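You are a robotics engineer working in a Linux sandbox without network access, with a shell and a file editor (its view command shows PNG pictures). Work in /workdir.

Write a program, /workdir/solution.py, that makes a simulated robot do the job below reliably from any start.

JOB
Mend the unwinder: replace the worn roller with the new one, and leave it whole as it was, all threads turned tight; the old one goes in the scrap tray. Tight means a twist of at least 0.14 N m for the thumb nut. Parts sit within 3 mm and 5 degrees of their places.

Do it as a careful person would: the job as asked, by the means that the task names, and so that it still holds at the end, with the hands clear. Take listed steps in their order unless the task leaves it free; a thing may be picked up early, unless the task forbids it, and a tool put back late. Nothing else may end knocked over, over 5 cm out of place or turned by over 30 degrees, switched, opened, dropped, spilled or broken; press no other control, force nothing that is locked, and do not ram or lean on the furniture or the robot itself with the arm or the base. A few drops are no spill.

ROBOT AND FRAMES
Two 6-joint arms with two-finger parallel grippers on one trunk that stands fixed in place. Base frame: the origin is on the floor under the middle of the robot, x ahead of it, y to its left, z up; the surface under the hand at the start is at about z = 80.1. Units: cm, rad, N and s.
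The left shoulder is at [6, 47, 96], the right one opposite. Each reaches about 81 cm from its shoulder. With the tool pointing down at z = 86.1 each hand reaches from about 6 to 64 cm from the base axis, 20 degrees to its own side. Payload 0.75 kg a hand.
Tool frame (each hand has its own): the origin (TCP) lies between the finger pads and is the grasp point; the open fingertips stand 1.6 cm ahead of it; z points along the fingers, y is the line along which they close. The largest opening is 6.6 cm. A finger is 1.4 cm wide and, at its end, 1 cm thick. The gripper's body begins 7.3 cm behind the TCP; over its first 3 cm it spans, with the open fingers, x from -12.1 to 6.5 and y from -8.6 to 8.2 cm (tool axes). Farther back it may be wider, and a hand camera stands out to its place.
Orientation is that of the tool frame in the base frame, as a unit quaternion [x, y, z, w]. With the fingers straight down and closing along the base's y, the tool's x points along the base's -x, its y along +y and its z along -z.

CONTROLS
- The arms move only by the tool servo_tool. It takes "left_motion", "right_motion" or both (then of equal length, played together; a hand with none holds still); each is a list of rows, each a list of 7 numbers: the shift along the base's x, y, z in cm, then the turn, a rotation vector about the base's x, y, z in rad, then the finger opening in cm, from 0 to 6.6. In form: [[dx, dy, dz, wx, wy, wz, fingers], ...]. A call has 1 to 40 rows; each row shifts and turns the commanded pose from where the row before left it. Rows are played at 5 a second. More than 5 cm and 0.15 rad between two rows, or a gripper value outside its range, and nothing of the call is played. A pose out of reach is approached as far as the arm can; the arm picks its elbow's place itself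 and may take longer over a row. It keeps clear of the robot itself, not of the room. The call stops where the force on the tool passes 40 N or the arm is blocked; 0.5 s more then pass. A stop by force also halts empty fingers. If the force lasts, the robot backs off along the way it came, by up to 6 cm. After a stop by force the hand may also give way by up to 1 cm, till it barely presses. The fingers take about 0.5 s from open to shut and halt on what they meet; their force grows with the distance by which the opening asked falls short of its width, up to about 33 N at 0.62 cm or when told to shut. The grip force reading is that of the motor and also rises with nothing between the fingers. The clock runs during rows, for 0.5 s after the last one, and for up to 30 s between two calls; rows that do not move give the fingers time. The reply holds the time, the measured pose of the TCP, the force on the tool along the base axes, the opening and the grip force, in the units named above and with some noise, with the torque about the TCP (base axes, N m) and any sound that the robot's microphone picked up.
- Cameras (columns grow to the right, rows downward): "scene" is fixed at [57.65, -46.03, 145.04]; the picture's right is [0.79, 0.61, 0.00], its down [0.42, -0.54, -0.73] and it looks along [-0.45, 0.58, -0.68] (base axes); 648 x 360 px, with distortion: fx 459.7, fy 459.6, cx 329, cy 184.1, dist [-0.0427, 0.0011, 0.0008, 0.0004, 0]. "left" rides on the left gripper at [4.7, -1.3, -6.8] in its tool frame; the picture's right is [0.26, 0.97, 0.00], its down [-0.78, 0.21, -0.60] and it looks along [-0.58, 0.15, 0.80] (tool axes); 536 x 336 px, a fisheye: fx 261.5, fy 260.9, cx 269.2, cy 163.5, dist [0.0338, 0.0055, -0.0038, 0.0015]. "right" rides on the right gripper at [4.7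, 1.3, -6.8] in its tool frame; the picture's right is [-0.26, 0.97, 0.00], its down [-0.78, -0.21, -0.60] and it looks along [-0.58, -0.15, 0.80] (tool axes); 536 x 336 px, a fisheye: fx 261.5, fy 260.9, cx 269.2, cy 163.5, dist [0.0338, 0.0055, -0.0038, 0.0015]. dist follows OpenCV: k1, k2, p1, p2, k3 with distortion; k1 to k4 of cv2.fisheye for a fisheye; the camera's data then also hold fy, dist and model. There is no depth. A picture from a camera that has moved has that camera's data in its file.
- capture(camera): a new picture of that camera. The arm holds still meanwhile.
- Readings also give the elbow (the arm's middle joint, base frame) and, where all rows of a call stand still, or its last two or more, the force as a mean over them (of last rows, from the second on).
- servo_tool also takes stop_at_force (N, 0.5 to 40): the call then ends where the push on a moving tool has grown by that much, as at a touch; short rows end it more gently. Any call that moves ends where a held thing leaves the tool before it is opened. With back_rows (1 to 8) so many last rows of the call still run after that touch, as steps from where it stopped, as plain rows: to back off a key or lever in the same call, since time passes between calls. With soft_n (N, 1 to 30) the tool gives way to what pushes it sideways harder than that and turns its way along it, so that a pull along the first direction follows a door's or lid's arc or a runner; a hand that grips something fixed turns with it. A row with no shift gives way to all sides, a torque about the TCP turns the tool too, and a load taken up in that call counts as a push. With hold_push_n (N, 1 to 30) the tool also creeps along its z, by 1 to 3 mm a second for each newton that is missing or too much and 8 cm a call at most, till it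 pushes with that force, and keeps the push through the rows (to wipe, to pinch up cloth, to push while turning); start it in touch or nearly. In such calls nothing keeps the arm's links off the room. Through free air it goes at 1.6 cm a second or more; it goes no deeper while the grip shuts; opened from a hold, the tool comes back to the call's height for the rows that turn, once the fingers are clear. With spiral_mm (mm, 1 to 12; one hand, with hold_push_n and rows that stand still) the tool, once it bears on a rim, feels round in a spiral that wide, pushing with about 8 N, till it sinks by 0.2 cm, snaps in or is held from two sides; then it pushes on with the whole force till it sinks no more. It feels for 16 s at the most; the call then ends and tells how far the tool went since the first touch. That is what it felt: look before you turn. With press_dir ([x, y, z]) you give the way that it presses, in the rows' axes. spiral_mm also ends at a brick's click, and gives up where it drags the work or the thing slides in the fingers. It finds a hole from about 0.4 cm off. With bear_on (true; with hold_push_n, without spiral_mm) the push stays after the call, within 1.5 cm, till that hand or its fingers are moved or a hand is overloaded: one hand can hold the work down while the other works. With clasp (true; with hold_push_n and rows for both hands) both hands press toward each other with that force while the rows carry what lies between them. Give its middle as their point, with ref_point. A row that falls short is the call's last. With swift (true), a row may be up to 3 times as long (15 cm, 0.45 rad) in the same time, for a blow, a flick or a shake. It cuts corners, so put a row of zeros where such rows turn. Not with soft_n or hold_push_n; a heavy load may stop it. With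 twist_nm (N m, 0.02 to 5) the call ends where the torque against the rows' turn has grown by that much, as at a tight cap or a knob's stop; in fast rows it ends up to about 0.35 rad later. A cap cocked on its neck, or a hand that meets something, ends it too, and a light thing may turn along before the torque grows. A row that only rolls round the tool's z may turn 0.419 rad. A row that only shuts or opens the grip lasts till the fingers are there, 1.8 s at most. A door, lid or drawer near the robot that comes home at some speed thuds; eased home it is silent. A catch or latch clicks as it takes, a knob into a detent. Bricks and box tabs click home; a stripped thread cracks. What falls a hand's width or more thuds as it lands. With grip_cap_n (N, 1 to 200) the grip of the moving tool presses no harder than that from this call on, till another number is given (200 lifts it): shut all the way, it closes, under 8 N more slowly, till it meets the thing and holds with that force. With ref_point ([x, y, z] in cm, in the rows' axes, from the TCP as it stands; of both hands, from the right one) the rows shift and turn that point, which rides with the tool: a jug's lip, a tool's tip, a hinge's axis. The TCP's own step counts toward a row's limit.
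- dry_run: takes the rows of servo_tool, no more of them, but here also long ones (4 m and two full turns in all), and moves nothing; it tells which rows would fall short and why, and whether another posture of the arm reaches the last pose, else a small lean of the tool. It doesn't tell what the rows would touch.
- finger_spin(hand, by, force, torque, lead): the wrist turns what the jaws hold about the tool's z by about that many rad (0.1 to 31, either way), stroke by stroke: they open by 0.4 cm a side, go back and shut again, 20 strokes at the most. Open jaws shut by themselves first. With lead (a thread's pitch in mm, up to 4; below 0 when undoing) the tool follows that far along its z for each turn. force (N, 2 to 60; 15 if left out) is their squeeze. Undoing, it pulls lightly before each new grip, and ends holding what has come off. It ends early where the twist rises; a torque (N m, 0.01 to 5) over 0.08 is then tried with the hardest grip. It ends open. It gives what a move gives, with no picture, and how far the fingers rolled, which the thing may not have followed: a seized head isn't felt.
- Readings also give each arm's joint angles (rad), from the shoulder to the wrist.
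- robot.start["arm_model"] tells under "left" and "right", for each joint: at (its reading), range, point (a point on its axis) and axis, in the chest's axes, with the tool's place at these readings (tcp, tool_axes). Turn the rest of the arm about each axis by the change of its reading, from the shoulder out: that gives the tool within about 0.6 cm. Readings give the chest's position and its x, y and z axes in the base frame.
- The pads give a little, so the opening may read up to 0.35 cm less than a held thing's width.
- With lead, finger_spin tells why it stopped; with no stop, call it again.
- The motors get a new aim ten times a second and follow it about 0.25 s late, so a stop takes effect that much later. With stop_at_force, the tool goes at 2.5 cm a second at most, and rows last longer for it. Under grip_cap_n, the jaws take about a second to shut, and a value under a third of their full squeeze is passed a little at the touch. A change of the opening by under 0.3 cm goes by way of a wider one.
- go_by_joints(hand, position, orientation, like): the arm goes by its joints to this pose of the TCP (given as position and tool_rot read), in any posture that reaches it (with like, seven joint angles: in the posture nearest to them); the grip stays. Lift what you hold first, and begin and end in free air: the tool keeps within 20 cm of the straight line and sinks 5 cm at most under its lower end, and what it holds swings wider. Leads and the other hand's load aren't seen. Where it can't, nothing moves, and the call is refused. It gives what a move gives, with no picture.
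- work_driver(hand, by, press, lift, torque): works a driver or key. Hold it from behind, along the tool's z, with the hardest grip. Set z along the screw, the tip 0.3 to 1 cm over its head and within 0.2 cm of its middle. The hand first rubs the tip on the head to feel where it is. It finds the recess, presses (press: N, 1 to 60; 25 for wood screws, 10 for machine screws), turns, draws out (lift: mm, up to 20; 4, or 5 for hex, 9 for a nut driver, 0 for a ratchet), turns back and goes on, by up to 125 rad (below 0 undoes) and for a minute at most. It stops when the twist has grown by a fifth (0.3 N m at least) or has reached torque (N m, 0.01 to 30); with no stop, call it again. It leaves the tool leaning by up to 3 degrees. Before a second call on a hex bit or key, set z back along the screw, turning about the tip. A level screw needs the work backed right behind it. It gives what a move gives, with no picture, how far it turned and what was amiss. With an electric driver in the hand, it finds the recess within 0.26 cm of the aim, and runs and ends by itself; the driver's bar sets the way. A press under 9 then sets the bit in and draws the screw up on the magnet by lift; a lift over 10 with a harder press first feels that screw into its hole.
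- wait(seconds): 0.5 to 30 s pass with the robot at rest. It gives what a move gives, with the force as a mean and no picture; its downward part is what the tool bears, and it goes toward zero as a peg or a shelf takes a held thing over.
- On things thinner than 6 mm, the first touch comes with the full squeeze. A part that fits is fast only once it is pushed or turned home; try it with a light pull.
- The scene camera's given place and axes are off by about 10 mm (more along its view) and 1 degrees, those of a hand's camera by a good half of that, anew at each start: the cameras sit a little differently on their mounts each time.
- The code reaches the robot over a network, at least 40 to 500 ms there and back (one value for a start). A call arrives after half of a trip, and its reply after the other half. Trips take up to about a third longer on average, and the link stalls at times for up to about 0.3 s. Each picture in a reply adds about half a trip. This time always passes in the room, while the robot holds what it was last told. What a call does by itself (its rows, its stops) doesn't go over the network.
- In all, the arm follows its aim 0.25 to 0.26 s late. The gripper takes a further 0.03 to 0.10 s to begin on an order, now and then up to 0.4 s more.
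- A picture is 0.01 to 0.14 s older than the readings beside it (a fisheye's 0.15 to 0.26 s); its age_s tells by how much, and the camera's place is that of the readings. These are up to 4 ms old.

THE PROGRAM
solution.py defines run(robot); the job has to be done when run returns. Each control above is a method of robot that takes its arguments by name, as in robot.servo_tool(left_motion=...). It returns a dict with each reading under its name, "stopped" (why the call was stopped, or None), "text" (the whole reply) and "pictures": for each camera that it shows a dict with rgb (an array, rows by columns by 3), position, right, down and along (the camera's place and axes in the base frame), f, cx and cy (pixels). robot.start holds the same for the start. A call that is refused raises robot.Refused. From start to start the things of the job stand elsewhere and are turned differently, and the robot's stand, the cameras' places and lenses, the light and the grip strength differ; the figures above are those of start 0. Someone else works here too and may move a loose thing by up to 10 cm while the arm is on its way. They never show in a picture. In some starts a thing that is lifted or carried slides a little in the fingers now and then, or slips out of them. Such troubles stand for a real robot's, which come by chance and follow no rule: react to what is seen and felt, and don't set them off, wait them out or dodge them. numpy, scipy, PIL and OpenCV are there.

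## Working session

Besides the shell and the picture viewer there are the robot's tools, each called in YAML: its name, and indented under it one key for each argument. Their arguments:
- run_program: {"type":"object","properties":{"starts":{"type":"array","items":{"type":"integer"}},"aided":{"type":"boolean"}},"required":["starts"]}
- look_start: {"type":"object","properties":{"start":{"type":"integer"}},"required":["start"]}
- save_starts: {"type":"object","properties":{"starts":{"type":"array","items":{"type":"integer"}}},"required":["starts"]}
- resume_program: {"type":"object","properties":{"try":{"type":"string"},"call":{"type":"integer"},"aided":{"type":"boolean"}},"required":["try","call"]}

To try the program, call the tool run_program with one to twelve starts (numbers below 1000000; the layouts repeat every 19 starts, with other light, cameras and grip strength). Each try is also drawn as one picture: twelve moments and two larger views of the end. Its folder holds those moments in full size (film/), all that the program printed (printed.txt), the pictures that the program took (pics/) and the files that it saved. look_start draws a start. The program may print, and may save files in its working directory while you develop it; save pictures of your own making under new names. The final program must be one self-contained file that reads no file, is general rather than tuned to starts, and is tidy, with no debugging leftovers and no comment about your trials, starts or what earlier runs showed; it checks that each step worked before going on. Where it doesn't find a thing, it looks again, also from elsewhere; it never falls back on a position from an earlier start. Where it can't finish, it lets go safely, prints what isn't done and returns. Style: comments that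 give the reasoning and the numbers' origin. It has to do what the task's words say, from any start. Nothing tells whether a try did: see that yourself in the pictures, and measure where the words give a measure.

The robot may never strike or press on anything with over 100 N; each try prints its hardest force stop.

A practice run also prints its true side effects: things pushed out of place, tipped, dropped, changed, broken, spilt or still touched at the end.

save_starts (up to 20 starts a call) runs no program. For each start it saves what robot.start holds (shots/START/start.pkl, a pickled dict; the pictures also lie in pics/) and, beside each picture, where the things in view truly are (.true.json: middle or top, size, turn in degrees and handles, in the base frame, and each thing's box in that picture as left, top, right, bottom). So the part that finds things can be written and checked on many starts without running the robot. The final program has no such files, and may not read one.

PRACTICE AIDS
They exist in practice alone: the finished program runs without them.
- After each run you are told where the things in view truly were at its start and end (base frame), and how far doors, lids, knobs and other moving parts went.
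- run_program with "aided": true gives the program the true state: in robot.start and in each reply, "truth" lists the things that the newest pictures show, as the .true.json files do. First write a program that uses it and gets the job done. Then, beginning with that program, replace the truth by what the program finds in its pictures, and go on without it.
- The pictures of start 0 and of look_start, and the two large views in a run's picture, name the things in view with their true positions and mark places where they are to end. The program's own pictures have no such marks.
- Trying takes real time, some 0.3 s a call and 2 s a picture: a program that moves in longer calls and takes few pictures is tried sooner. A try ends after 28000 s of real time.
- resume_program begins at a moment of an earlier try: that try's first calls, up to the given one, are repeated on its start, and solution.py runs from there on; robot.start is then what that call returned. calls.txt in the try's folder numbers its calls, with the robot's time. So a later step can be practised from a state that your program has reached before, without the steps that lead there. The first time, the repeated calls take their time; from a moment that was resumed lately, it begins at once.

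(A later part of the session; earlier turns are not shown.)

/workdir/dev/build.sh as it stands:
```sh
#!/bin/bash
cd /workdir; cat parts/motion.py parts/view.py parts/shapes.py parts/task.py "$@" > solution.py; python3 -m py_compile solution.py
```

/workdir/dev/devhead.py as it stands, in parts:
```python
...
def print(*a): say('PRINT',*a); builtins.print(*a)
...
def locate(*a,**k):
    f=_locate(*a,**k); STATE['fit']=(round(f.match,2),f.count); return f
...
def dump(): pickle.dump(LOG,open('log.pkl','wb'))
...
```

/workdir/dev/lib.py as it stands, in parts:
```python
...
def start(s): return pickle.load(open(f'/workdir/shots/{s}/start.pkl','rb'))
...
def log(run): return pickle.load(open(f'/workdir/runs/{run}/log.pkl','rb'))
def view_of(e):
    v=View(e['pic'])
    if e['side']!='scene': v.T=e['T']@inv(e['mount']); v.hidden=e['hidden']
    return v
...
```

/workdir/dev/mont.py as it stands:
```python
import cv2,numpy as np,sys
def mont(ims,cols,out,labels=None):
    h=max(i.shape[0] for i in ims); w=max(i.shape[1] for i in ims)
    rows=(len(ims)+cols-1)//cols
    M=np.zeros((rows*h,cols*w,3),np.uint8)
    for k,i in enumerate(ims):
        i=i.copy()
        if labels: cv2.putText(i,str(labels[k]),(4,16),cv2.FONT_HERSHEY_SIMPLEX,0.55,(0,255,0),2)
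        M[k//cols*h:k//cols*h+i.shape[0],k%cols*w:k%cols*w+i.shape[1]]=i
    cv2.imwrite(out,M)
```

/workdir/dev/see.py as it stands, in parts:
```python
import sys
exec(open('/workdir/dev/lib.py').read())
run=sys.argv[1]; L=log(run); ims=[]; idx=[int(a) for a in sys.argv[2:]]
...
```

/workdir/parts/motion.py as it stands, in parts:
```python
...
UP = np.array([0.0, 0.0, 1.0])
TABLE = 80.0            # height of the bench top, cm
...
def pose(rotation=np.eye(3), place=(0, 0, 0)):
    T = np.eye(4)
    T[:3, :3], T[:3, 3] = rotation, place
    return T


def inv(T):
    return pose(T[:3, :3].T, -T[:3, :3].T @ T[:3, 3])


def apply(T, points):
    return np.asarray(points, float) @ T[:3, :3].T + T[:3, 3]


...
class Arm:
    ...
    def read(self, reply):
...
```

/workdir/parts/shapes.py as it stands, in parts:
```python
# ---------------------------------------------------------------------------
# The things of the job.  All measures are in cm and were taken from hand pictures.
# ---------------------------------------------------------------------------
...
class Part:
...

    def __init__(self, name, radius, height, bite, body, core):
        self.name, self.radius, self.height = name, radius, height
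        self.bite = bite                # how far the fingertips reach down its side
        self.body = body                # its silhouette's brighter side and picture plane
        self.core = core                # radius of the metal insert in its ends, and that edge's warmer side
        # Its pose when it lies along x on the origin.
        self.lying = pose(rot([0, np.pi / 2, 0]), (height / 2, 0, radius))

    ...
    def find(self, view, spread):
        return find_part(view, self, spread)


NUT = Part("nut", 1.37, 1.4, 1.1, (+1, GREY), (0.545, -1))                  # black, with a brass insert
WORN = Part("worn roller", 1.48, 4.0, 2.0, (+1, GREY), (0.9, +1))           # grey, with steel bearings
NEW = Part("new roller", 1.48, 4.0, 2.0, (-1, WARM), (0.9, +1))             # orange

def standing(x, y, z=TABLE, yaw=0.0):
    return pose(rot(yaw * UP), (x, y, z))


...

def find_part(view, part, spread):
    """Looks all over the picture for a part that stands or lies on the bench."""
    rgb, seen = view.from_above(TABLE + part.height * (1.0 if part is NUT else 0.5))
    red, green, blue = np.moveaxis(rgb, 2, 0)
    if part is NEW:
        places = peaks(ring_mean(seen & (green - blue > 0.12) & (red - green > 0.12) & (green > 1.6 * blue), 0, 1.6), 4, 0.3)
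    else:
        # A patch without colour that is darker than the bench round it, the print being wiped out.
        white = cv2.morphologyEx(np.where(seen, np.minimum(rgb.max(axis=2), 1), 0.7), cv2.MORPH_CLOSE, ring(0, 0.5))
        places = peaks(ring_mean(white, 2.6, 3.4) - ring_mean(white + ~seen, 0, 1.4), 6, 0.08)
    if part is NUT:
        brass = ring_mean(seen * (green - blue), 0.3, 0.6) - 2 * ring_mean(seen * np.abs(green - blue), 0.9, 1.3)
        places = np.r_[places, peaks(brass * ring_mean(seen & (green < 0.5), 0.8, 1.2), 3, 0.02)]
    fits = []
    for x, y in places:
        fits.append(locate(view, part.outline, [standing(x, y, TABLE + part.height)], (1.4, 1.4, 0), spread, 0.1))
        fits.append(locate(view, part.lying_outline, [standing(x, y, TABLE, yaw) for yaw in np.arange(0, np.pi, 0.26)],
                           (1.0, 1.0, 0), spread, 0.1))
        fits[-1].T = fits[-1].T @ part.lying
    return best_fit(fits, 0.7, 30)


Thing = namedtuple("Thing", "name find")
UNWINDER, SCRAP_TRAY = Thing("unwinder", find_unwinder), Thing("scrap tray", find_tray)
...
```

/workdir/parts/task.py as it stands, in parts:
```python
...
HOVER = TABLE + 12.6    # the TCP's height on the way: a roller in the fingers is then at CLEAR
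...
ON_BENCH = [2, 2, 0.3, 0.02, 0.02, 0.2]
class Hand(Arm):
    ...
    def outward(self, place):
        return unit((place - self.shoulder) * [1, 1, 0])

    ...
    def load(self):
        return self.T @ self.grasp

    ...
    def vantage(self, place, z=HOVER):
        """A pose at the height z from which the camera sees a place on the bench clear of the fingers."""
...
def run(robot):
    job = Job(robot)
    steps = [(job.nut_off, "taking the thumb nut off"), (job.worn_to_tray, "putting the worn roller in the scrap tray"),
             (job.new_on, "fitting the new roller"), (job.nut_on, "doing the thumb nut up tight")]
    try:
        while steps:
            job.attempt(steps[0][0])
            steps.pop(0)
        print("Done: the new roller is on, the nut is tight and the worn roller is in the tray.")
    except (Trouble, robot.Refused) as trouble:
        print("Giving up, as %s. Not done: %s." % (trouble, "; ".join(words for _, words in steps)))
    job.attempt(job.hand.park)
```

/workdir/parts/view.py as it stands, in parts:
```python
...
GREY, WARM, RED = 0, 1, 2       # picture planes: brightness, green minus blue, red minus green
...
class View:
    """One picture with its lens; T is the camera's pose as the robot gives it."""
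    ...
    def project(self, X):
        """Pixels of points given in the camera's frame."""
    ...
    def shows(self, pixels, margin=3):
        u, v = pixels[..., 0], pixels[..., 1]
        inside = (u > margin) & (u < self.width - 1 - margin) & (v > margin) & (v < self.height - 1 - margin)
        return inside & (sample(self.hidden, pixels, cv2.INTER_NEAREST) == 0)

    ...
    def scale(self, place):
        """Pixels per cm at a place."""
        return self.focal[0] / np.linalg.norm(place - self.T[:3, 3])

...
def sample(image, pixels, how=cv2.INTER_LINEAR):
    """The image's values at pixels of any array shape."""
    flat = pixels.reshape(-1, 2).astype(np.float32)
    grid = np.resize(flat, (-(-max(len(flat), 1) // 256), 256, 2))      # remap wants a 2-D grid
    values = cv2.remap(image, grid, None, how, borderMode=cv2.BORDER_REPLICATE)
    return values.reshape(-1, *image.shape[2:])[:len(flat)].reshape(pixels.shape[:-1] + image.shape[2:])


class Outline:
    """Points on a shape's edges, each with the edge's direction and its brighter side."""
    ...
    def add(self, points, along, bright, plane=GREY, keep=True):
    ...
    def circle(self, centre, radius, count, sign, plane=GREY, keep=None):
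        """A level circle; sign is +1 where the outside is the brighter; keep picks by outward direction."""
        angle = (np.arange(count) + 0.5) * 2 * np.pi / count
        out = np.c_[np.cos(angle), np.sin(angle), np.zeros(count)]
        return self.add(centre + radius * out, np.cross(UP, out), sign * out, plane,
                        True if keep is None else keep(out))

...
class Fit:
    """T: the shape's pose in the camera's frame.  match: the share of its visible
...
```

```bash
cd /workdir && cat > dev/evalparts.py <<'E'
import sys
exec(open('/workdir/dev/lib.py').read())
_bf=best_fit; ALL=[]
def best_fit(fits,m,c):
    ALL[:]=fits; return _bf(fits,m,c)
def looks(v,part,T):
    hull=cv2.convexHull(v.project(apply(inv(v.T)@T,part.hull())).astype(np.float32))
    m=np.zeros(v.hidden.shape,np.uint8); cv2.fillPoly(m,[np.round(hull[:,0]).astype(np.int32)],1)
    d=(cv2.distanceTransform(1-m,cv2.DIST_L2,3)-cv2.distanceTransform(m,cv2.DIST_L2,3))/v.scale(T[:3,3])
    ins=v.rgb[(d<-.25)&(v.hidden==0)]; out=v.rgb[(d>.3)&(d<1.)&(v.hidden==0)]
    if len(ins)<5 or len(out)<5: return None
    return np.median(ins,axis=0),np.percentile(ins.mean(1),[15,85]),np.percentile(out.min(1),[30,50,70])
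R=[]
for run in sys.argv[1:]:
    for i,e in enumerate(log(run)):
        if e['side']!='scene' and (e['held'] or e['T'][2,3]<93.5): continue
        v=view_of(e)
        for part,name in ((NUT,'thumb nut'),(WORN,'worn roller'),(NEW,'new roller')):
            t=e['truth'].get(name)
            if not t: continue
            c=np.array(t['centre']); bench=c[2]<82.2
            f=part.find(v,ON_BENCH)
            cen=lambda f: apply(f.T,-part.height/2*UP)
            for a in ALL:
                if a.match<.68 or a.count<30: continue
                near=np.linalg.norm((cen(a)-c)[:2])<3.5 and bench
                good=near and abs(abs(a.T[2,2])-abs(np.cos(np.radians(t['tilt']))))<.5
                l=looks(v,part,a.T)
                if l: R.append((name[:4],'T' if good else 'N' if near else 'F',run[-7:],i,e['side'][0],'up' if abs(a.T[2,2])>.5 else 'lie',round(a.match,2),cen(a)[:2].round(),*l))
pickle.dump(R,open('/workdir/dev/R.pkl','wb'))
E
export OMP_NUM_THREADS=1; python3 dev/evalparts.py 019_start31 019_start2 019_start14 019_start38 018_start4 018_start7; python3 - <<'E'
exec(open('dev/lib.py').read())
R=pickle.load(open('dev/R.pkl','rb'))
for n in ('thum','worn','new '):
    T=[r for r in R if r[0]==n and r[1]=='T']
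    A=np.array([np.r_[r[6],r[8],r[9],r[10]] for r in T]); print(n,len(T),'match rgb p15 p85 out30 50 70\n',A.min(0),'\n',np.median(A,0),'\n',A.max(0))
    seen=set()
    for r in R:
        if r[0]==n and r[1]=='F' and r[10][1]>.55:
            k=(r[2],r[4],r[5],tuple(r[7]//3))
            if k not in seen: print('  ',*r[2:])
            seen.add(k)
E
```

```text
thum 56 match rgb p15 p85 out30 50 70
 [0.91 0.31 0.3  0.27 0.16 0.38 0.58 0.77 0.89] 
 [1.   0.42 0.39 0.39 0.28 0.53 0.96 1.   1.04] 
 [1.   0.53 0.5  0.46 0.37 0.66 1.16 1.2  1.22]
   start31 0 s lie 0.69 [43. 16.] [0.48 0.46 0.47] [0.29 0.49] [1.06 1.06 1.06]
   start31 0 s up 0.83 [39.  7.] [0.46 0.44 0.44] [0.21 0.75] [0.48 0.64 0.97]
   start31 0 s lie 0.75 [62. 10.] [0.51 0.48 0.46] [0.41 0.81] [0.59 0.97 1.03]
   start31 1 l lie 0.79 [46.  5.] [0.32 0.3  0.28] [0.2  0.43] [0.39 0.56 0.62]
   start31 13 l lie 0.69 [51.  4.] [0.52 0.47 0.41] [0.41 0.53] [0.59 0.83 0.96]
   start31 42 r lie 0.69 [71.  6.] [0.48 0.46 0.47] [0.42 0.61] [0.76 0.94 1.03]
   start31 44 r lie 0.76 [69.  4.] [0.51 0.5  0.51] [0.42 0.61] [0.82 0.96 1.07]
   start31 56 l lie 0.69 [50. 11.] [0.45 0.43 0.38] [0.36 0.51] [0.55 0.73 0.99]
   start31 57 r lie 0.74 [52. 25.] [0.5  0.49 0.44] [0.43 0.56] [0.75 0.97 1.03]
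   start31 58 r lie 0.83 [73.  6.] [0.43 0.42 0.43] [0.38 0.47] [0.68 0.79 0.92]
   start31 62 l lie 0.74 [51. 10.] [0.51 0.48 0.41] [0.37 0.54] [0.53 0.94 1.  ]
   _start2 0 s up 0.85 [40. -9.] [0.43 0.41 0.38] [0.24 0.46] [0.48 0.7  1.05]
   _start2 1 r lie 0.76 [53.  1.] [0.33 0.31 0.25] [0.24 0.39] [0.44 0.6  1.04]
   _start2 12 r lie 0.79 [54.  2.] [0.34 0.33 0.27] [0.25 0.47] [0.49 0.98 1.04]
   _start2 14 l lie 0.71 [51. -2.] [0.53 0.5  0.43] [0.37 0.55] [0.5  0.74 0.93]
   start14 0 s lie 0.69 [40. 16.] [0.24 0.23 0.21] [0.22 0.43] [0.61 0.7  0.81]
   start14 0 s lie 0.71 [69. 35.] [0.46 0.44 0.45] [0.36 0.48] [0.46 0.74 1.07]
   start14 0 s up 0.8 [59. 13.] [0.56 0.51 0.44] [0.33 0.77] [0.4  1.13 1.19]
   start14 2 l lie 0.79 [56. 14.] [0.45 0.39 0.38] [0.35 0.82] [0.54 0.86 0.93]
   start14 2 l up 0.71 [34. -1.] [0.61 0.39 0.19] [0.3  0.48] [0.73 0.85 0.89]
   start14 21 s lie 0.74 [40. 28.] [0.47 0.46 0.46] [0.44 0.47] [0.46 1.04 1.24]
   start14 22 l lie 0.83 [67. 14.] [0.42 0.4  0.4 ] [0.34 0.66] [0.74 0.82 0.94]
   start38 0 s up 0.71 [24. -3.] [0.43 0.41 0.39] [0.19 0.72] [0.55 0.66 1.01]
   start38 0 s lie 0.74 [24. -2.] [0.42 0.41 0.38] [0.22 0.65] [0.41 0.59 0.99]
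   start38 1 r lie 0.81 [36.  3.] [0.38 0.36 0.3 ] [0.27 0.39] [0.43 0.72 0.86]
   _start4 0 s lie 0.69 [39.  7.] [0.4  0.39 0.37] [0.29 0.47] [0.46 0.56 0.6 ]
   _start4 0 s up 0.7 [36.  5.] [0.47 0.46 0.43] [0.23 0.7 ] [0.47 0.66 0.89]
   _start4 1 l lie 0.82 [34.  1.] [0.72 0.45 0.09] [0.36 0.54] [0.67 0.76 0.83]
   _start7 0 s lie 0.71 [ 33. -24.] [0.19 0.18 0.18] [0.17 0.22] [0.31 1.14 1.16]
   _start7 0 s lie 0.76 [64. 40.] [0.37 0.38 0.39] [0.23 0.47] [0.39 0.63 0.83]
   _start7 0 s lie 0.76 [61. -7.] [0.37 0.36 0.38] [0.3  0.41] [0.6  0.81 0.93]
   _start7 1 l lie 0.76 [63.  9.] [0.41 0.42 0.42] [0.38 0.77] [0.63 0.73 0.78]
   _start7 3 r lie 0.81 [ 33. -15.] [0.69 0.5  0.41] [0.37 0.71] [0.52 0.8  0.99]
   _start7 4 r lie 0.79 [ 32. -15.] [0.61 0.5  0.46] [0.37 0.73] [0.49 0.72 0.97]
worn 18 match rgb p15 p85 out30 50 70
 [0.71 0.47 0.45 0.42 0.34 0.65 0.87 0.92 0.98] 
 [0.91 0.62 0.6  0.58 0.4  0.8  0.92 0.97 1.01] 
 [1.   0.7  0.68 0.65 0.49 1.06 1.07 1.08 1.08]
   start31 0 s lie 0.85 [41.  8.] [0.41 0.39 0.39] [0.25 0.6 ] [0.56 0.62 0.66]
   start31 20 s up 0.87 [41.  8.] [0.62 0.61 0.6 ] [0.3  1.06] [0.53 0.58 0.65]
   start31 45 l lie 0.69 [52.  6.] [0.57 0.52 0.45] [0.46 0.9 ] [0.74 0.91 1.02]
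   _start2 14 l lie 0.69 [60. -1.] [0.47 0.44 0.4 ] [0.34 0.89] [0.43 0.91 0.95]
   _start2 21 s up 0.83 [41. -5.] [0.59 0.57 0.54] [0.39 0.9 ] [0.63 0.76 1.19]
   _start2 22 r lie 0.69 [73. 20.] [0.23 0.14 0.13] [0.1  0.32] [0.41 0.63 0.85]
   _start2 33 s lie 0.76 [ 45. -10.] [0.76 0.55 0.53] [0.34 1.08] [0.32 0.63 1.05]
   _start2 34 r lie 0.74 [44. 12.] [0.42 0.41 0.38] [0.18 1.04] [1.06 1.08 1.1 ]
   start14 0 s lie 0.78 [42.  9.] [0.58 0.56 0.51] [0.42 0.78] [0.6  0.67 0.76]
   start14 22 l lie 0.71 [71. 11.] [0.64 0.63 0.6 ] [0.35 0.89] [0.61 0.7  0.78]
   start14 34 l lie 0.72 [66. 13.] [0.77 0.78 0.79] [0.4  1.07] [0.68 0.82 0.93]
   start38 19 s up 0.94 [27. -3.] [0.56 0.55 0.56] [0.28 0.92] [0.53 0.62 0.76]
   start38 19 s lie 0.69 [28. -4.] [0.51 0.49 0.45] [0.29 0.68] [0.51 0.58 0.69]
   start38 20 r lie 0.76 [ 38. -13.] [0.38 0.35 0.35] [0.21 0.77] [0.74 0.94 1.03]
   start38 29 r lie 0.72 [ 38. -11.] [0.43 0.4  0.37] [0.24 0.91] [0.75 0.95 1.05]
   _start4 0 s lie 0.7 [39.  6.] [0.47 0.45 0.44] [0.32 0.72] [0.58 0.63 0.72]
new  88 match rgb p15 p85 out30 50 70
 [0.78 0.63 0.4  0.1  0.29 0.65 0.38 0.43 0.72] 
 [1.   0.84 0.59 0.29 0.4  0.85 0.65 0.83 0.92] 
 [1.   1.3  1.06 0.55 0.6  1.32 0.91 1.15 1.31]
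   start31 44 r up 0.76 [57.  8.] [0.87 0.61 0.36] [0.47 0.89] [0.54 0.78 1.07]
```

```bash
cd /workdir && python3 - <<'E'
p='parts/shapes.py'; s=open(p).read()
s=s.replace('''    return best_fit(fits, 0.7, 30)
''','''    # Other dark things nearly pass for the nut or the worn roller, but they don't stand free on white.
    return best_fit([fit for fit in fits if part is NEW or stands_free(view, part, fit.T)], part.match, 30)
''')
s=s.replace('''def find_part(''','''def stands_free(view, part, T):
    middle = apply(T, -part.height / 2 * UP)
    around = Outline().circle(np.zeros(3), np.hypot(part.radius, part.height / 2) + 0.5, 40, 1).points[:, :2]
    pixels = view.project(apply(inv(view.T), middle)) + around * view.scale(middle)
    return np.sum((sample(view.rgb, pixels).min(axis=1) > 0.75) & view.shows(pixels)) > 0.4 * view.shows(pixels).sum()


def find_part(''')
s=s.replace("def __init__(self, name, radius, height, bite, body, core):","def __init__(self, name, radius, height, bite, body, core, match):")
s=s.replace("        # Its pose when it lies","        self.match = match              # the share of its outline that has to show for it to be recognised\n        # Its pose when it lies")
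s=s.replace("(0.545, -1))      ","(0.545, -1), 0.87)").replace("(+1, GREY), (0.9, +1))      ","(+1, GREY), (0.9, +1), 0.77)").replace("(-1, WARM), (0.9, +1))     ","(-1, WARM), (0.9, +1), 0.7)")
open(p,'w').write(s)
E
grep -n "= Part" parts/shapes.py; dev/build.sh dev/devhead.py; export OMP_NUM_THREADS=1; python3 - <<'E'
exec(open('dev/lib.py').read())
for run,i,part in (('019_start31',39,WORN),('019_start31',41,WORN),('019_start31',41,NUT),('019_start2',46,NUT),('019_start2',34,NEW),('019_start38',42,NUT),('019_start31',52,WORN)):
    f=part.find(view_of(log(run)[i]),ON_BENCH); print(run,i,part.name,f and (f.T[:3,3],f.T[2,2].round(2),f.match))
class R: start=start(1)
for side in ('left','right'):
    h=Hand(R,side); h.held=WORN; h.grasp=pose(np.diag([-1.,1,-1]),(0,0,-.4))
    for d in (40,58,66):
        P=h.shoulder*[1,1,0]+d*h.outward(np.array([39,0,80.]))+80*UP; T=h.vantage(P,HOVER+2); v=View(R.start['pictures'][side])
        print(side,P,T[:3,3],v.project(apply(h.mount@inv(T),P)))
E
```

```text
99:NUT = Part("nut", 1.37, 1.4, 1.1, (+1, GREY), (0.545, -1), 0.87)            # black, with a brass insert
100:WORN = Part("worn roller", 1.48, 4.0, 2.0, (+1, GREY), (0.9, +1), 0.77)     # grey, with steel bearings
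101:NEW = Part("new roller", 1.48, 4.0, 2.0, (-1, WARM), (0.9, +1), 0.7)        # orange
019_start31 39 worn roller (array([51.56, 27.36, 83.95]), np.float64(1.0), 1.0)
019_start31 41 worn roller (array([51.66, 27.1 , 83.88]), np.float64(1.0), 0.8589743589743589)
019_start31 41 nut (array([42.33, 24.53, 81.31]), np.float64(1.0), 1.0)
019_start2 46 nut (array([42.42, 14.51, 81.37]), np.float64(1.0), 1.0)
019_start2 34 new roller (array([ 38.92, -14.23,  83.97]), np.float64(1.0), 1.0)
019_start38 42 nut (array([ 38.47, -11.77,  81.35]), np.float64(1.0), 0.9090909090909091)
019_start31 52 worn roller (array([51.67, 27.18, 83.88]), np.float64(1.0), 0.8717948717948718)
left [28.99 14.26 80.  ] [25.52 10.34 94.6 ] [333.79  61.24]
left [39.33 -0.47 80.  ] [34.87 -2.96 94.6 ] [333.79  61.24]
left [43.93 -7.02 80.  ] [37.14 -6.53 94.6 ] [333.79  61.24]
right [ 28.98 -14.27  80.  ] [ 24.78 -10.63  94.6 ] [207.37  61.42]
right [39.32  0.46 80.  ] [34.1   2.66 94.6 ] [207.37  61.42]
right [43.92  7.01 80.  ] [36.73  6.73 94.6 ] [207.37  61.42]
```

```bash
cd /workdir && python3 - <<'E'
p='parts/shapes.py'; s=open(p).read()
a=s.index("        fits.append(locate(view, part.lying_outline"); b=s.index("Thing = namedtuple")
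s=s[:a]+'''        fit = locate(view, part.lying_outline, [standing(x, y, TABLE, yaw) for yaw in np.arange(0, np.pi, 0.26)],
                     (1.0, 1.0, 0), spread, 0.1)
        if fit.match >= part.match:
            fits.append(Fit(fit.T @ part.lying, fit.match, fit.count))
    # Other dark things nearly pass for the nut or the worn roller, but they don't stand free on white.
    return best_fit([fit for fit in fits if part is NEW or stands_free(view, part, fit.T)], 0.72, 30)


'''+s[b:]
s=s.replace("the share of its outline that has to show for it to be recognised","the share of its outline that has to show when it lies, a plainer shape")
open(p,'w').write(s)
E
dev/build.sh dev/devhead.py
```

```text
(no output)
```

run_program:
  starts: [69,75,73,74,65,61,64,70,60,66,68,62]
  aided: true

```text
start 69: the program ran to its end; ended at 586 s after 330 calls; force stops 0; side effects: none; picture: runs/020_start69/film.png
truly, at the start (base frame, cm): new roller middle [57.8, 11.2, 82.0], turned -165.0 degrees; thumb nut middle [44.2, 6.7, 86.8], turned -90.0 degrees; worn roller middle [44.2, 6.7, 84.0], turned -90.0 degrees; scrap tray top [44.9, -6.1, 80.4], turned -47.0 degrees; unwinder middle [46.0, 11.5, 83.7], turned -90.0 degrees; scrap tray middle [44.9, -6.1, 81.2], turned -47.0 degrees; read button middle [63.2, 9.8, 81.4], slid to -0.0 (shut 0.0, open 0.4); reagent reservoir middle [67.0, -3.5, 81.5], turned -94.0 degrees; well plate lid middle [67.0, 43.8, 81.7], turned -93.0 degrees; six-well plate middle [67.0, 43.8, 81.0], turned -93.0 degrees
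truly, at the end (base frame, cm): new roller middle [43.8, 6.8, 84.0], turned 178.0 degrees; thumb nut middle [43.8, 6.8, 86.8], turned 81.0 degrees; worn roller middle [44.6, -6.7, 82.4], turned -99.0 degrees; scrap tray top [45.2, -5.8, 80.4], turned -47.0 degrees; unwinder middle [45.8, 11.5, 83.7], turned -92.0 degrees; scrap tray middle [45.2, -5.8, 81.2], turned -47.0 degrees
truly, parts that move: read button slides from 0 (shut) to 4 (open) mm: -0 at the start, -0 to -0 on the way, -0 at the end; shaker power switch turns from 0 (shut) to 60 (open) degrees: 0 at the start, 0 to 0 on the way, 0 at the end; shaker speed dial turns from 0 (shut) to 300 (open) degrees: 0 at the start, 0 to 0 on the way, 0 at the end; shaker platform turns from 0 (shut) to 360 (open) degrees: 0 at the start, 0 to 0 on the way, 0 at the end; shaker eccentric turns from 0 (shut) to 360 (open) degrees: -0 at the start, -0 to -0 on the way, -0 at the end; labeller power switch turns from 0 (shut) to 60 (open) degrees: 60 at the start, 60 to 60 on the way, 60 at the end
Done: the new roller is on, the nut is tight and the worn roller is in the tray.

start 75: the program ran to its end; ended at 433 s after 209 calls; force stops 0; side effects: none; picture: runs/020_start75/film.png
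truly, at the start (base frame, cm): new roller middle [43.3, -5.2, 82.0], turned -91.0 degrees; thumb nut middle [44.2, 6.7, 86.8], turned -90.0 degrees; worn roller middle [44.2, 6.7, 84.0], turned -90.0 degrees; scrap tray top [53.0, -4.0, 80.4], turned -90.0 degrees; unwinder middle [46.0, 11.5, 83.7], turned -90.0 degrees; read button middle [63.2, 9.8, 81.4], slid to -0.0 (shut 0.0, open 0.4); scrap tray middle [53.0, -4.0, 81.2], turned -90.0 degrees; well plate lid middle [67.0, 43.8, 81.7], turned -93.0 degrees; reagent reservoir middle [67.0, -3.5, 81.5], turned -94.0 degrees; six-well plate middle [67.0, 43.8, 81.0], turned -93.0 degrees
truly, at the end (base frame, cm): new roller middle [43.5, -5.4, 82.0], turned -95.0 degrees; thumb nut middle [41.1, 24.7, 80.7], turned 111.0 degrees; worn roller middle [39.2, -2.6, 81.4], turned -36.0 degrees; scrap tray top [53.5, -3.6, 80.4], turned -90.0 degrees; unwinder middle [46.0, 11.4, 83.7], turned -90.0 degrees
truly, parts that move: read button slides from 0 (shut) to 4 (open) mm: -0 at the start, -0 to -0 on the way, -0 at the end; shaker power switch turns from 0 (shut) to 60 (open) degrees: 0 at the start, 0 to 0 on the way, 0 at the end; shaker speed dial turns from 0 (shut) to 300 (open) degrees: 0 at the start, 0 to 0 on the way, 0 at the end; labeller power switch turns from 0 (shut) to 60 (open) degrees: 60 at the start, 60 to 60 on the way, 60 at the end; shaker platform turns from 0 (shut) to 360 (open) degrees: 0 at the start, 0 to 0 on the way, 0 at the end; shaker eccentric turns from 0 (shut) to 360 (open) degrees: -0 at the start, -0 to -0 on the way, -0 at the end
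the right hand doesn't see the unwinder; trying again
something is in the way of the worn roller; trying again
something is in the way of the worn roller; trying again
Giving up, as something is in the way of the worn roller. Not done: putting the worn roller in the scrap tray; fitting the new roller; doing the thumb nut up tight.
something is in the way of the worn roller; trying again

start 73: the program ran to its end; ended at 646 s after 357 calls; force stops 0; side effects: none; picture: runs/020_start73/film.png
truly, at the start (base frame, cm): new roller middle [39.7, -15.2, 82.0], turned -109.0 degrees; thumb nut middle [44.2, -3.3, 86.8], turned -90.0 degrees; worn roller middle [44.2, -3.3, 84.0], turned -90.0 degrees; scrap tray top [53.0, -14.0, 80.4], turned -90.0 degrees; scrap tray middle [53.0, -14.0, 81.2], turned -90.0 degrees; unwinder middle [46.0, 1.5, 83.7], turned -90.0 degrees; reagent reservoir middle [67.0, -13.5, 81.5], turned -94.0 degrees; read button middle [63.2, -0.2, 81.4], slid to -0.0 (shut 0.0, open 0.4)
truly, at the end (base frame, cm): new roller middle [43.8, -3.5, 84.0], turned -105.0 degrees; thumb nut middle [43.8, -3.5, 86.8], turned -108.0 degrees; worn roller middle [53.5, -14.2, 82.4], turned -104.0 degrees; scrap tray top [53.2, -13.9, 80.4], turned -90.0 degrees; scrap tray middle [53.2, -13.9, 81.2], turned -90.0 degrees; unwinder middle [45.7, 1.2, 83.7], turned -92.0 degrees
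truly, parts that move: read button slides from 0 (shut) to 4 (open) mm: -0 at the start, -0 to -0 on the way, -0 at the end; shaker power switch turns from 0 (shut) to 60 (open) degrees: 0 at the start, 0 to 0 on the way, 0 at the end; shaker speed dial turns from 0 (shut) to 300 (open) degrees: 0 at the start, 0 to 0 on the way, 0 at the end; labeller power switch turns from 0 (shut) to 60 (open) degrees: 60 at the start, 60 to 60 on the way, 60 at the end; shaker platform turns from 0 (shut) to 360 (open) degrees: 0 at the start, 0 to 0 on the way, 0 at the end; shaker eccentric turns from 0 (shut) to 360 (open) degrees: -0 at the start, -0 to -0 on the way, -0 at the end
Done: the new roller is on, the nut is tight and the worn roller is in the tray.

start 74: the program ran to its end; ended at 641 s after 349 calls; force stops 0; side effects: none; picture: runs/020_start74/film.png
truly, at the start (base frame, cm): new roller middle [35.8, -5.0, 82.0], turned 71.0 degrees; thumb nut middle [39.2, 1.7, 86.8], turned -90.0 degrees; worn roller middle [39.2, 1.7, 84.0], turned -90.0 degrees; scrap tray top [48.0, -9.0, 80.4], turned -90.0 degrees; unwinder middle [41.0, 6.5, 83.7], turned -90.0 degrees; scrap tray middle [48.0, -9.0, 81.2], turned -90.0 degrees; reagent reservoir middle [62.0, -8.5, 81.5], turned -94.0 degrees; read button middle [58.2, 4.8, 81.4], slid to -0.0 (shut 0.0, open 0.4); wash bottle middle [73.5, -12.4, 90.5], turned 110.0 degrees
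truly, at the end (base frame, cm): new roller middle [38.5, 2.1, 84.0], turned 69.0 degrees; thumb nut middle [38.5, 2.1, 86.8], turned 95.0 degrees; worn roller middle [47.7, -9.4, 82.4], turned -105.0 degrees; scrap tray top [48.1, -8.9, 80.4], turned -90.0 degrees; unwinder middle [40.6, 6.7, 83.7], turned -93.0 degrees; scrap tray middle [48.1, -8.9, 81.2], turned -90.0 degrees; well plate lid middle [62.0, 38.8, 81.7], turned -93.0 degrees; six-well plate middle [62.0, 38.8, 81.0], turned -93.0 degrees
truly, parts that move: read button slides from 0 (shut) to 4 (open) mm: -0 at the start, -0 to -0 on the way, -0 at the end; shaker power switch turns from 0 (shut) to 60 (open) degrees: 0 at the start, 0 to 0 on the way, 0 at the end; shaker speed dial turns from 0 (shut) to 300 (open) degrees: 0 at the start, 0 to 0 on the way, 0 at the end; labeller power switch turns from 0 (shut) to 60 (open) degrees: 60 at the start, 60 to 60 on the way, 60 at the end; shaker platform turns from 0 (shut) to 360 (open) degrees: 0 at the start, 0 to 0 on the way, 0 at the end; shaker eccentric turns from 0 (shut) to 360 (open) degrees: -0 at the start, -0 to -0 on the way, -0 at the end
Done: the new roller is on, the nut is tight and the worn roller is in the tray.

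start 65: the program ran to its end; ended at 478 s after 237 calls; force stops 0; side effects: none; picture: runs/020_start65/film.png
truly, at the start (base frame, cm): new roller middle [37.5, 5.3, 82.0], turned -18.0 degrees; thumb nut middle [39.2, 11.7, 86.8], turned -90.0 degrees; worn roller middle [39.2, 11.7, 84.0], turned -90.0 degrees; scrap tray top [48.0, 1.0, 80.4], turned -90.0 degrees; unwinder middle [41.0, 16.5, 83.7], turned -90.0 degrees; scrap tray middle [48.0, 1.0, 81.2], turned -90.0 degrees; read button middle [58.2, 14.8, 81.4], slid to -0.0 (shut 0.0, open 0.4); well plate lid middle [62.0, 48.8, 81.7], turned -93.0 degrees; six-well plate middle [62.0, 48.8, 81.0], turned -93.0 degrees; reagent reservoir middle [62.0, 1.5, 81.5], turned -94.0 degrees
truly, at the end (base frame, cm): new roller middle [37.5, 5.3, 82.0], turned -18.0 degrees; thumb nut middle [38.7, 11.9, 86.8], turned 77.0 degrees; worn roller middle [38.7, 11.8, 84.0], turned -92.0 degrees; scrap tray top [48.0, 1.0, 80.4], turned -90.0 degrees; unwinder middle [40.7, 16.6, 83.7], turned -92.0 degrees; read button middle [58.2, 14.8, 81.4], slid to -0.0 (shut 0.0, open 0.4)
truly, parts that move: read button slides from 0 (shut) to 4 (open) mm: -0 at the start, -0 to -0 on the way, -0 at the end; shaker power switch turns from 0 (shut) to 60 (open) degrees: 0 at the start, 0 to 0 on the way, 0 at the end; shaker speed dial turns from 0 (shut) to 300 (open) degrees: 0 at the start, 0 to 0 on the way, 0 at the end; labeller power switch turns from 0 (shut) to 60 (open) degrees: 60 at the start, 60 to 60 on the way, 60 at the end; shaker platform turns from 0 (shut) to 360 (open) degrees: 0 at the start, 0 to 0 on the way, 0 at the end; shaker eccentric turns from 0 (shut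) to 360 (open) degrees: -0 at the start, -0 to -0 on the way, -0 at the end
Done: the new roller is on, the nut is tight and the worn roller is in the tray.

start 61: the program ran to its end; ended at 697 s after 329 calls; force stops 0; side effects: none; picture: runs/020_start61/film.png
truly, at the start (base frame, cm): new roller middle [34.2, -0.2, 82.0], turned -178.0 degrees; thumb nut middle [39.2, 6.7, 86.8], turned -90.0 degrees; worn roller middle [39.2, 6.7, 84.0], turned -90.0 degrees; scrap tray top [43.8, -7.4, 80.4], turned -86.0 degrees; unwinder middle [41.0, 11.5, 83.7], turned -90.0 degrees; scrap tray middle [43.8, -7.4, 81.2], turned -86.0 degrees; read button middle [58.2, 9.8, 81.4], slid to -0.0 (shut 0.0, open 0.4); reagent reservoir middle [62.0, -3.5, 81.5], turned -94.0 degrees
truly, at the end (base frame, cm): new roller middle [38.9, 6.8, 84.0], turned -170.0 degrees; thumb nut middle [38.9, 6.8, 86.8], turned 96.0 degrees; worn roller middle [43.6, -7.5, 82.4], turned -102.0 degrees; scrap tray top [44.0, -7.2, 80.4], turned -86.0 degrees; unwinder middle [40.8, 11.5, 83.7], turned -91.0 degrees; scrap tray middle [44.0, -7.2, 81.2], turned -86.0 degrees
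truly, parts that move: read button slides from 0 (shut) to 4 (open) mm: -0 at the start, -0 to -0 on the way, -0 at the end; shaker power switch turns from 0 (shut) to 60 (open) degrees: 0 at the start, 0 to 0 on the way, 0 at the end; shaker speed dial turns from 0 (shut) to 300 (open) degrees: 0 at the start, 0 to 0 on the way, 0 at the end; labeller power switch turns from 0 (shut) to 60 (open) degrees: 60 at the start, 60 to 60 on the way, 60 at the end; shaker platform turns from 0 (shut) to 360 (open) degrees: 0 at the start, 0 to 0 on the way, 0 at the end; shaker eccentric turns from 0 (shut) to 360 (open) degrees: -0 at the start, -0 to -0 on the way, -0 at the end
Done: the new roller is on, the nut is tight and the worn roller is in the tray.

start 64: the program ran to its end; ended at 250 s after 139 calls; force stops 5, the hardest at 60 N; side effects: feed unit was pushed out of place; feed nut is still touched; feed nut does not stay where it was left; roller worn does not stay where it was left; picture: runs/020_start64/film.png
truly, at the start (base frame, cm): new roller middle [34.1, -16.2, 82.0], turned -134.0 degrees; thumb nut middle [34.2, -8.3, 86.8], turned -90.0 degrees; worn roller middle [34.2, -8.3, 84.0], turned -90.0 degrees; scrap tray top [43.0, -19.0, 80.4], turned -90.0 degrees; unwinder middle [36.0, -3.5, 83.7], turned -90.0 degrees; read button middle [53.2, -5.2, 81.4], slid to -0.0 (shut 0.0, open 0.4); scrap tray middle [43.0, -19.0, 81.2], turned -90.0 degrees; reagent reservoir middle [57.0, -18.5, 81.5], turned -94.0 degrees; well plate lid middle [57.0, 28.8, 81.7], turned -93.0 degrees; six-well plate middle [57.0, 28.8, 81.0], turned -93.0 degrees; wash bottle middle [68.5, -22.4, 90.5], turned 110.0 degrees; shaker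 power switch middle [72.4, -3.2, 86.1], turned to 0.0 degrees (shut 0.0, open 60.0); lab beaker middle [74.5, 6.5, 84.7], turned -90.0 degrees; twelve-well plate middle [71.8, 19.0, 81.0], turned -89.0 degrees; labeller power switch middle [57.8, 39.9, 83.9], turned to 60.0 degrees (shut 0.0, open 60.0)
truly, at the end (base frame, cm): new roller middle [34.1, -16.2, 82.0], turned -134.0 degrees; thumb nut middle [22.7, 8.8, 90.2], turned 54.0 degrees; worn roller middle [22.0, 9.1, 87.0], turned -145.0 degrees; scrap tray top [43.0, -19.0, 80.4], turned -90.0 degrees; unwinder middle [26.8, 10.2, 85.6], turned -148.0 degrees; scrap tray middle [43.0, -19.0, 81.2], turned -90.0 degrees; read button middle [53.2, -5.2, 81.4], slid to -0.0 (shut 0.0, open 0.4); six-well plate middle [57.0, 28.8, 81.0], turned -93.0 degrees; reagent reservoir middle [57.0, -18.5, 81.5], turned -94.0 degrees
truly, parts that move: read button slides from 0 (shut) to 4 (open) mm: -0 at the start, -0 to -0 on the way, -0 at the end; shaker power switch turns from 0 (shut) to 60 (open) degrees: 0 at the start, 0 to 0 on the way, 0 at the end; labeller power switch turns from 0 (shut) to 60 (open) degrees: 60 at the start, 60 to 60 on the way, 60 at the end; shaker speed dial turns from 0 (shut) to 300 (open) degrees: 0 at the start, 0 to 0 on the way, 0 at the end
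the left hand was stopped: stopped in row 11 (left hand): the force on the tool passed its limit at 60 N (the readings are from after the stop); the commanded pose is now the measured one; trying again
the left hand is held back; trying again
the left hand is held back; trying again
Giving up, as the left hand is held back. Not done: taking the thumb nut off; putting the worn roller in the scrap tray; fitting the new roller; doing the thumb nut up tight.
the left hand was stopped: stopped in row 9 (left hand): the force on the tool passed its limit at 40 N (the readings are from after the stop); the commanded pose is now the measured one; trying again
the left hand was stopped: stopped in row 9 (left hand): the force on the tool passed its limit at 40 N (the readings are from after the stop); the commanded pose is now the measured one; trying again
the left hand was stopped: stopped in row 8 (left hand): the force on the tool passed its limit at 40 N (the readings are from after the stop); the commanded pose is now the measured one; trying again

start 70: the program ran to its end; ended at 671 s after 367 calls; force stops 0; side effects: none; picture: runs/020_start70/film.png
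truly, at the start (base frame, cm): new roller middle [24.8, -10.1, 82.0], turned -14.0 degrees; thumb nut middle [29.2, 1.7, 86.8], turned -90.0 degrees; worn roller middle [29.2, 1.7, 84.0], turned -90.0 degrees; scrap tray top [38.0, -9.0, 80.4], turned -90.0 degrees; scrap tray middle [38.0, -9.0, 81.2], turned -90.0 degrees; unwinder middle [31.0, 6.5, 83.7], turned -90.0 degrees; reagent reservoir middle [52.0, -8.5, 81.5], turned -94.0 degrees; read button middle [48.2, 4.8, 81.4], slid to -0.0 (shut 0.0, open 0.4); wash bottle middle [63.5, -12.4, 90.5], turned 110.0 degrees; shaker speed dial middle [67.4, -4.6, 86.1], turned to 0.0 degrees (shut 0.0, open 300.0)
truly, at the end (base frame, cm): new roller middle [28.9, 1.8, 84.0], turned -12.0 degrees; thumb nut middle [28.9, 1.8, 86.8], turned 104.0 degrees; worn roller middle [38.3, -8.9, 82.4], turned -117.0 degrees; scrap tray top [38.1, -8.9, 80.4], turned -90.0 degrees; unwinder middle [30.8, 6.6, 83.7], turned -91.0 degrees; scrap tray middle [38.1, -8.9, 81.2], turned -90.0 degrees; read button middle [48.2, 4.8, 81.4], slid to -0.0 (shut 0.0, open 0.4); reagent reservoir middle [52.0, -8.5, 81.5], turned -94.0 degrees
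truly, parts that move: read button slides from 0 (shut) to 4 (open) mm: -0 at the start, -0 to -0 on the way, -0 at the end; shaker speed dial turns from 0 (shut) to 300 (open) degrees: 0 at the start, 0 to 0 on the way, 0 at the end; labeller power switch turns from 0 (shut) to 60 (open) degrees: 60 at the start, 60 to 60 on the way, 60 at the end; shaker power switch turns from 0 (shut) to 60 (open) degrees: 0 at the start, 0 to 0 on the way, 0 at the end; shaker platform turns from 0 (shut) to 360 (open) degrees: 0 at the start, 0 to 0 on the way, 0 at the end; shaker eccentric turns from 0 (shut) to 360 (open) degrees: -0 at the start, -0 to -0 on the way, -0 at the end
Done: the new roller is on, the nut is tight and the worn roller is in the tray.

start 60: the program ran to its end; ended at 736 s after 367 calls; force stops 0; side effects: none; picture: runs/020_start60/film.png
truly, at the start (base frame, cm): new roller middle [38.8, -15.9, 82.0], turned 131.0 degrees; thumb nut middle [39.2, -3.3, 86.8], turned -90.0 degrees; worn roller middle [39.2, -3.3, 84.0], turned -90.0 degrees; scrap tray top [48.0, -14.0, 80.4], turned -90.0 degrees; unwinder middle [41.0, 1.5, 83.7], turned -90.0 degrees; scrap tray middle [48.0, -14.0, 81.2], turned -90.0 degrees; read button middle [58.2, -0.2, 81.4], slid to -0.0 (shut 0.0, open 0.4)
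truly, at the end (base frame, cm): new roller middle [38.9, -3.5, 84.0], turned 139.0 degrees; thumb nut middle [38.9, -3.5, 86.8], turned 79.0 degrees; worn roller middle [48.2, -13.9, 82.4], turned -105.0 degrees; scrap tray top [48.1, -13.9, 80.4], turned -90.0 degrees; scrap tray middle [48.1, -13.9, 81.2], turned -90.0 degrees; unwinder middle [40.8, 1.3, 83.7], turned -91.0 degrees; well plate lid middle [62.0, 33.8, 81.7], turned -93.0 degrees; six-well plate middle [62.0, 33.8, 81.0], turned -93.0 degrees
truly, parts that move: read button slides from 0 (shut) to 4 (open) mm: -0 at the start, -0 to -0 on the way, -0 at the end; shaker power switch turns from 0 (shut) to 60 (open) degrees: 0 at the start, 0 to 0 on the way, 0 at the end; shaker speed dial turns from 0 (shut) to 300 (open) degrees: 0 at the start, 0 to 0 on the way, 0 at the end; labeller power switch turns from 0 (shut) to 60 (open) degrees: 60 at the start, 60 to 60 on the way, 60 at the end; shaker platform turns from 0 (shut) to 360 (open) degrees: 0 at the start, 0 to 0 on the way, 0 at the end; shaker eccentric turns from 0 (shut) to 360 (open) degrees: -0 at the start, -0 to -0 on the way, -0 at the end
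Done: the new roller is on, the nut is tight and the worn roller is in the tray.

start 66: the program ran to its end; ended at 723 s after 387 calls; force stops 0; side effects: none; picture: runs/020_start66/film.png
truly, at the start (base frame, cm): new roller middle [25.1, -11.2, 82.0], turned -16.0 degrees; thumb nut middle [29.2, 1.7, 86.8], turned -90.0 degrees; worn roller middle [29.2, 1.7, 84.0], turned -90.0 degrees; scrap tray top [38.0, -9.0, 80.4], turned -90.0 degrees; unwinder middle [31.0, 6.5, 83.7], turned -90.0 degrees; read button middle [48.2, 4.8, 81.4], slid to -0.0 (shut 0.0, open 0.4); scrap tray middle [38.0, -9.0, 81.2], turned -90.0 degrees; reagent reservoir middle [52.0, -8.5, 81.5], turned -94.0 degrees; wash bottle middle [63.5, -12.4, 90.5], turned 110.0 degrees; well plate lid middle [52.0, 38.8, 81.7], turned -93.0 degrees; shaker power switch middle [67.4, 6.8, 86.1], turned to 0.0 degrees (shut 0.0, open 60.0); six-well plate middle [52.0, 38.8, 81.0], turned -93.0 degrees; lab beaker middle [69.5, 16.5, 84.7], turned -90.0 degrees; shaker speed dial middle [67.4, -4.6, 86.1], turned to 0.0 degrees (shut 0.0, open 300.0); twelve-well plate middle [66.8, 29.0, 81.0], turned -89.0 degrees
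truly, at the end (base frame, cm): new roller middle [28.7, 2.0, 84.0], turned -15.0 degrees; thumb nut middle [28.7, 2.0, 86.8], turned 45.0 degrees; worn roller middle [38.9, -8.5, 82.4], turned -118.0 degrees; scrap tray top [38.3, -8.6, 80.4], turned -90.0 degrees; unwinder middle [30.7, 6.7, 83.7], turned -93.0 degrees; scrap tray middle [38.3, -8.6, 81.2], turned -90.0 degrees; well plate lid middle [52.0, 38.8, 81.7], turned -93.0 degrees; six-well plate middle [52.0, 38.8, 81.0], turned -93.0 degrees; labeller power switch middle [52.8, 49.9, 83.9], turned to 60.0 degrees (shut 0.0, open 60.0); read button middle [48.2, 4.8, 81.4], slid to -0.0 (shut 0.0, open 0.4); reagent reservoir middle [52.0, -8.5, 81.5], turned -94.0 degrees
truly, parts that move: read button slides from 0 (shut) to 4 (open) mm: -0 at the start, -0 to -0 on the way, -0 at the end; shaker power switch turns from 0 (shut) to 60 (open) degrees: 0 at the start, 0 to 0 on the way, 0 at the end; shaker speed dial turns from 0 (shut) to 300 (open) degrees: 0 at the start, 0 to 0 on the way, 0 at the end; labeller power switch turns from 0 (shut) to 60 (open) degrees: 60 at the start, 60 to 60 on the way, 60 at the end; shaker platform turns from 0 (shut) to 360 (open) degrees: 0 at the start, 0 to 0 on the way, 0 at the end; shaker eccentric turns from 0 (shut) to 360 (open) degrees: -0 at the start, -0 to -0 on the way, -0 at the end
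Done: the new roller is on, the nut is tight and the worn roller is in the tray.

start 68: the program ran to its end; ended at 646 s after 366 calls; force stops 0; side effects: none; picture: runs/020_start68/film.png
truly, at the start (base frame, cm): new roller middle [23.1, -6.3, 82.0], turned 100.0 degrees; thumb nut middle [29.2, 1.7, 86.8], turned -90.0 degrees; worn roller middle [29.2, 1.7, 84.0], turned -90.0 degrees; scrap tray top [33.7, -9.5, 80.4], turned 71.0 degrees; unwinder middle [31.0, 6.5, 83.7], turned -90.0 degrees; read button middle [48.2, 4.8, 81.4], slid to -0.0 (shut 0.0, open 0.4); scrap tray middle [33.7, -9.5, 81.2], turned 71.0 degrees; reagent reservoir middle [52.0, -8.5, 81.5], turned -94.0 degrees; well plate lid middle [52.0, 38.8, 81.7], turned -93.0 degrees; six-well plate middle [52.0, 38.8, 81.0], turned -93.0 degrees; wash bottle middle [63.5, -12.4, 90.5], turned 110.0 degrees; shaker power switch middle [67.4, 6.8, 86.1], turned to 0.0 degrees (shut 0.0, open 60.0); lab beaker middle [69.5, 16.5, 84.7], turned -90.0 degrees; shaker speed dial middle [67.4, -4.6, 86.1], turned to 0.0 degrees (shut 0.0, open 300.0); twelve-well plate middle [66.8, 29.0, 81.0], turned -89.0 degrees
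truly, at the end (base frame, cm): new roller middle [29.2, 1.8, 84.0], turned 97.0 degrees; thumb nut middle [29.2, 1.8, 86.8], turned 16.0 degrees; worn roller middle [33.9, -9.4, 82.4], turned -102.0 degrees; scrap tray top [33.8, -9.4, 80.4], turned 71.0 degrees; unwinder middle [31.0, 6.5, 83.7], turned -90.0 degrees; scrap tray middle [33.8, -9.4, 81.2], turned 71.0 degrees; well plate lid middle [52.0, 38.8, 81.7], turned -93.0 degrees; six-well plate middle [52.0, 38.8, 81.0], turned -93.0 degrees; read button middle [48.2, 4.8, 81.4], slid to -0.0 (shut 0.0, open 0.4); reagent reservoir middle [52.0, -8.5, 81.5], turned -94.0 degrees
truly, parts that move: read button slides from 0 (shut) to 4 (open) mm: -0 at the start, -0 to -0 on the way, -0 at the end; shaker power switch turns from 0 (shut) to 60 (open) degrees: 0 at the start, 0 to 0 on the way, 0 at the end; shaker speed dial turns from 0 (shut) to 300 (open) degrees: 0 at the start, 0 to 0 on the way, 0 at the end; labeller power switch turns from 0 (shut) to 60 (open) degrees: 60 at the start, 60 to 60 on the way, 60 at the end; shaker platform turns from 0 (shut) to 360 (open) degrees: 0 at the start, 0 to 0 on the way, 0 at the end
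Done: the new roller is on, the nut is tight and the worn roller is in the tray.

start 62: the program ran to its end; ended at 759 s after 358 calls; force stops 0; side effects: none; picture: runs/020_start62/film.png
truly, at the start (base frame, cm): new roller middle [38.1, -3.2, 82.0], turned -170.0 degrees; thumb nut middle [39.2, 6.7, 86.8], turned -90.0 degrees; worn roller middle [39.2, 6.7, 84.0], turned -90.0 degrees; scrap tray top [48.0, -4.0, 80.4], turned -90.0 degrees; unwinder middle [41.0, 11.5, 83.7], turned -90.0 degrees; scrap tray middle [48.0, -4.0, 81.2], turned -90.0 degrees; read button middle [58.2, 9.8, 81.4], slid to -0.0 (shut 0.0, open 0.4); reagent reservoir middle [62.0, -3.5, 81.5], turned -94.0 degrees
truly, at the end (base frame, cm): new roller middle [38.6, 6.9, 84.0], turned -166.0 degrees; thumb nut middle [38.6, 6.9, 86.8], turned 22.0 degrees; worn roller middle [48.9, -3.9, 82.4], turned -104.0 degrees; scrap tray top [48.3, -3.7, 80.4], turned -90.0 degrees; unwinder middle [40.7, 11.6, 83.7], turned -93.0 degrees; scrap tray middle [48.3, -3.7, 81.2], turned -90.0 degrees; well plate lid middle [62.0, 43.8, 81.7], turned -93.0 degrees
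truly, parts that move: read button slides from 0 (shut) to 4 (open) mm: -0 at the start, -0 to -0 on the way, -0 at the end; shaker power switch turns from 0 (shut) to 60 (open) degrees: 0 at the start, 0 to 0 on the way, 0 at the end; shaker speed dial turns from 0 (shut) to 300 (open) degrees: 0 at the start, 0 to 0 on the way, 0 at the end; labeller power switch turns from 0 (shut) to 60 (open) degrees: 60 at the start, 60 to 60 on the way, 60 at the end; shaker platform turns from 0 (shut) to 360 (open) degrees: 0 at the start, 0 to 0 on the way, 0 at the end; shaker eccentric turns from 0 (shut) to 360 (open) degrees: -0 at the start, -0 to -0 on the way, -0 at the end
Done: the new roller is on, the nut is tight and the worn roller is in the tray.
```

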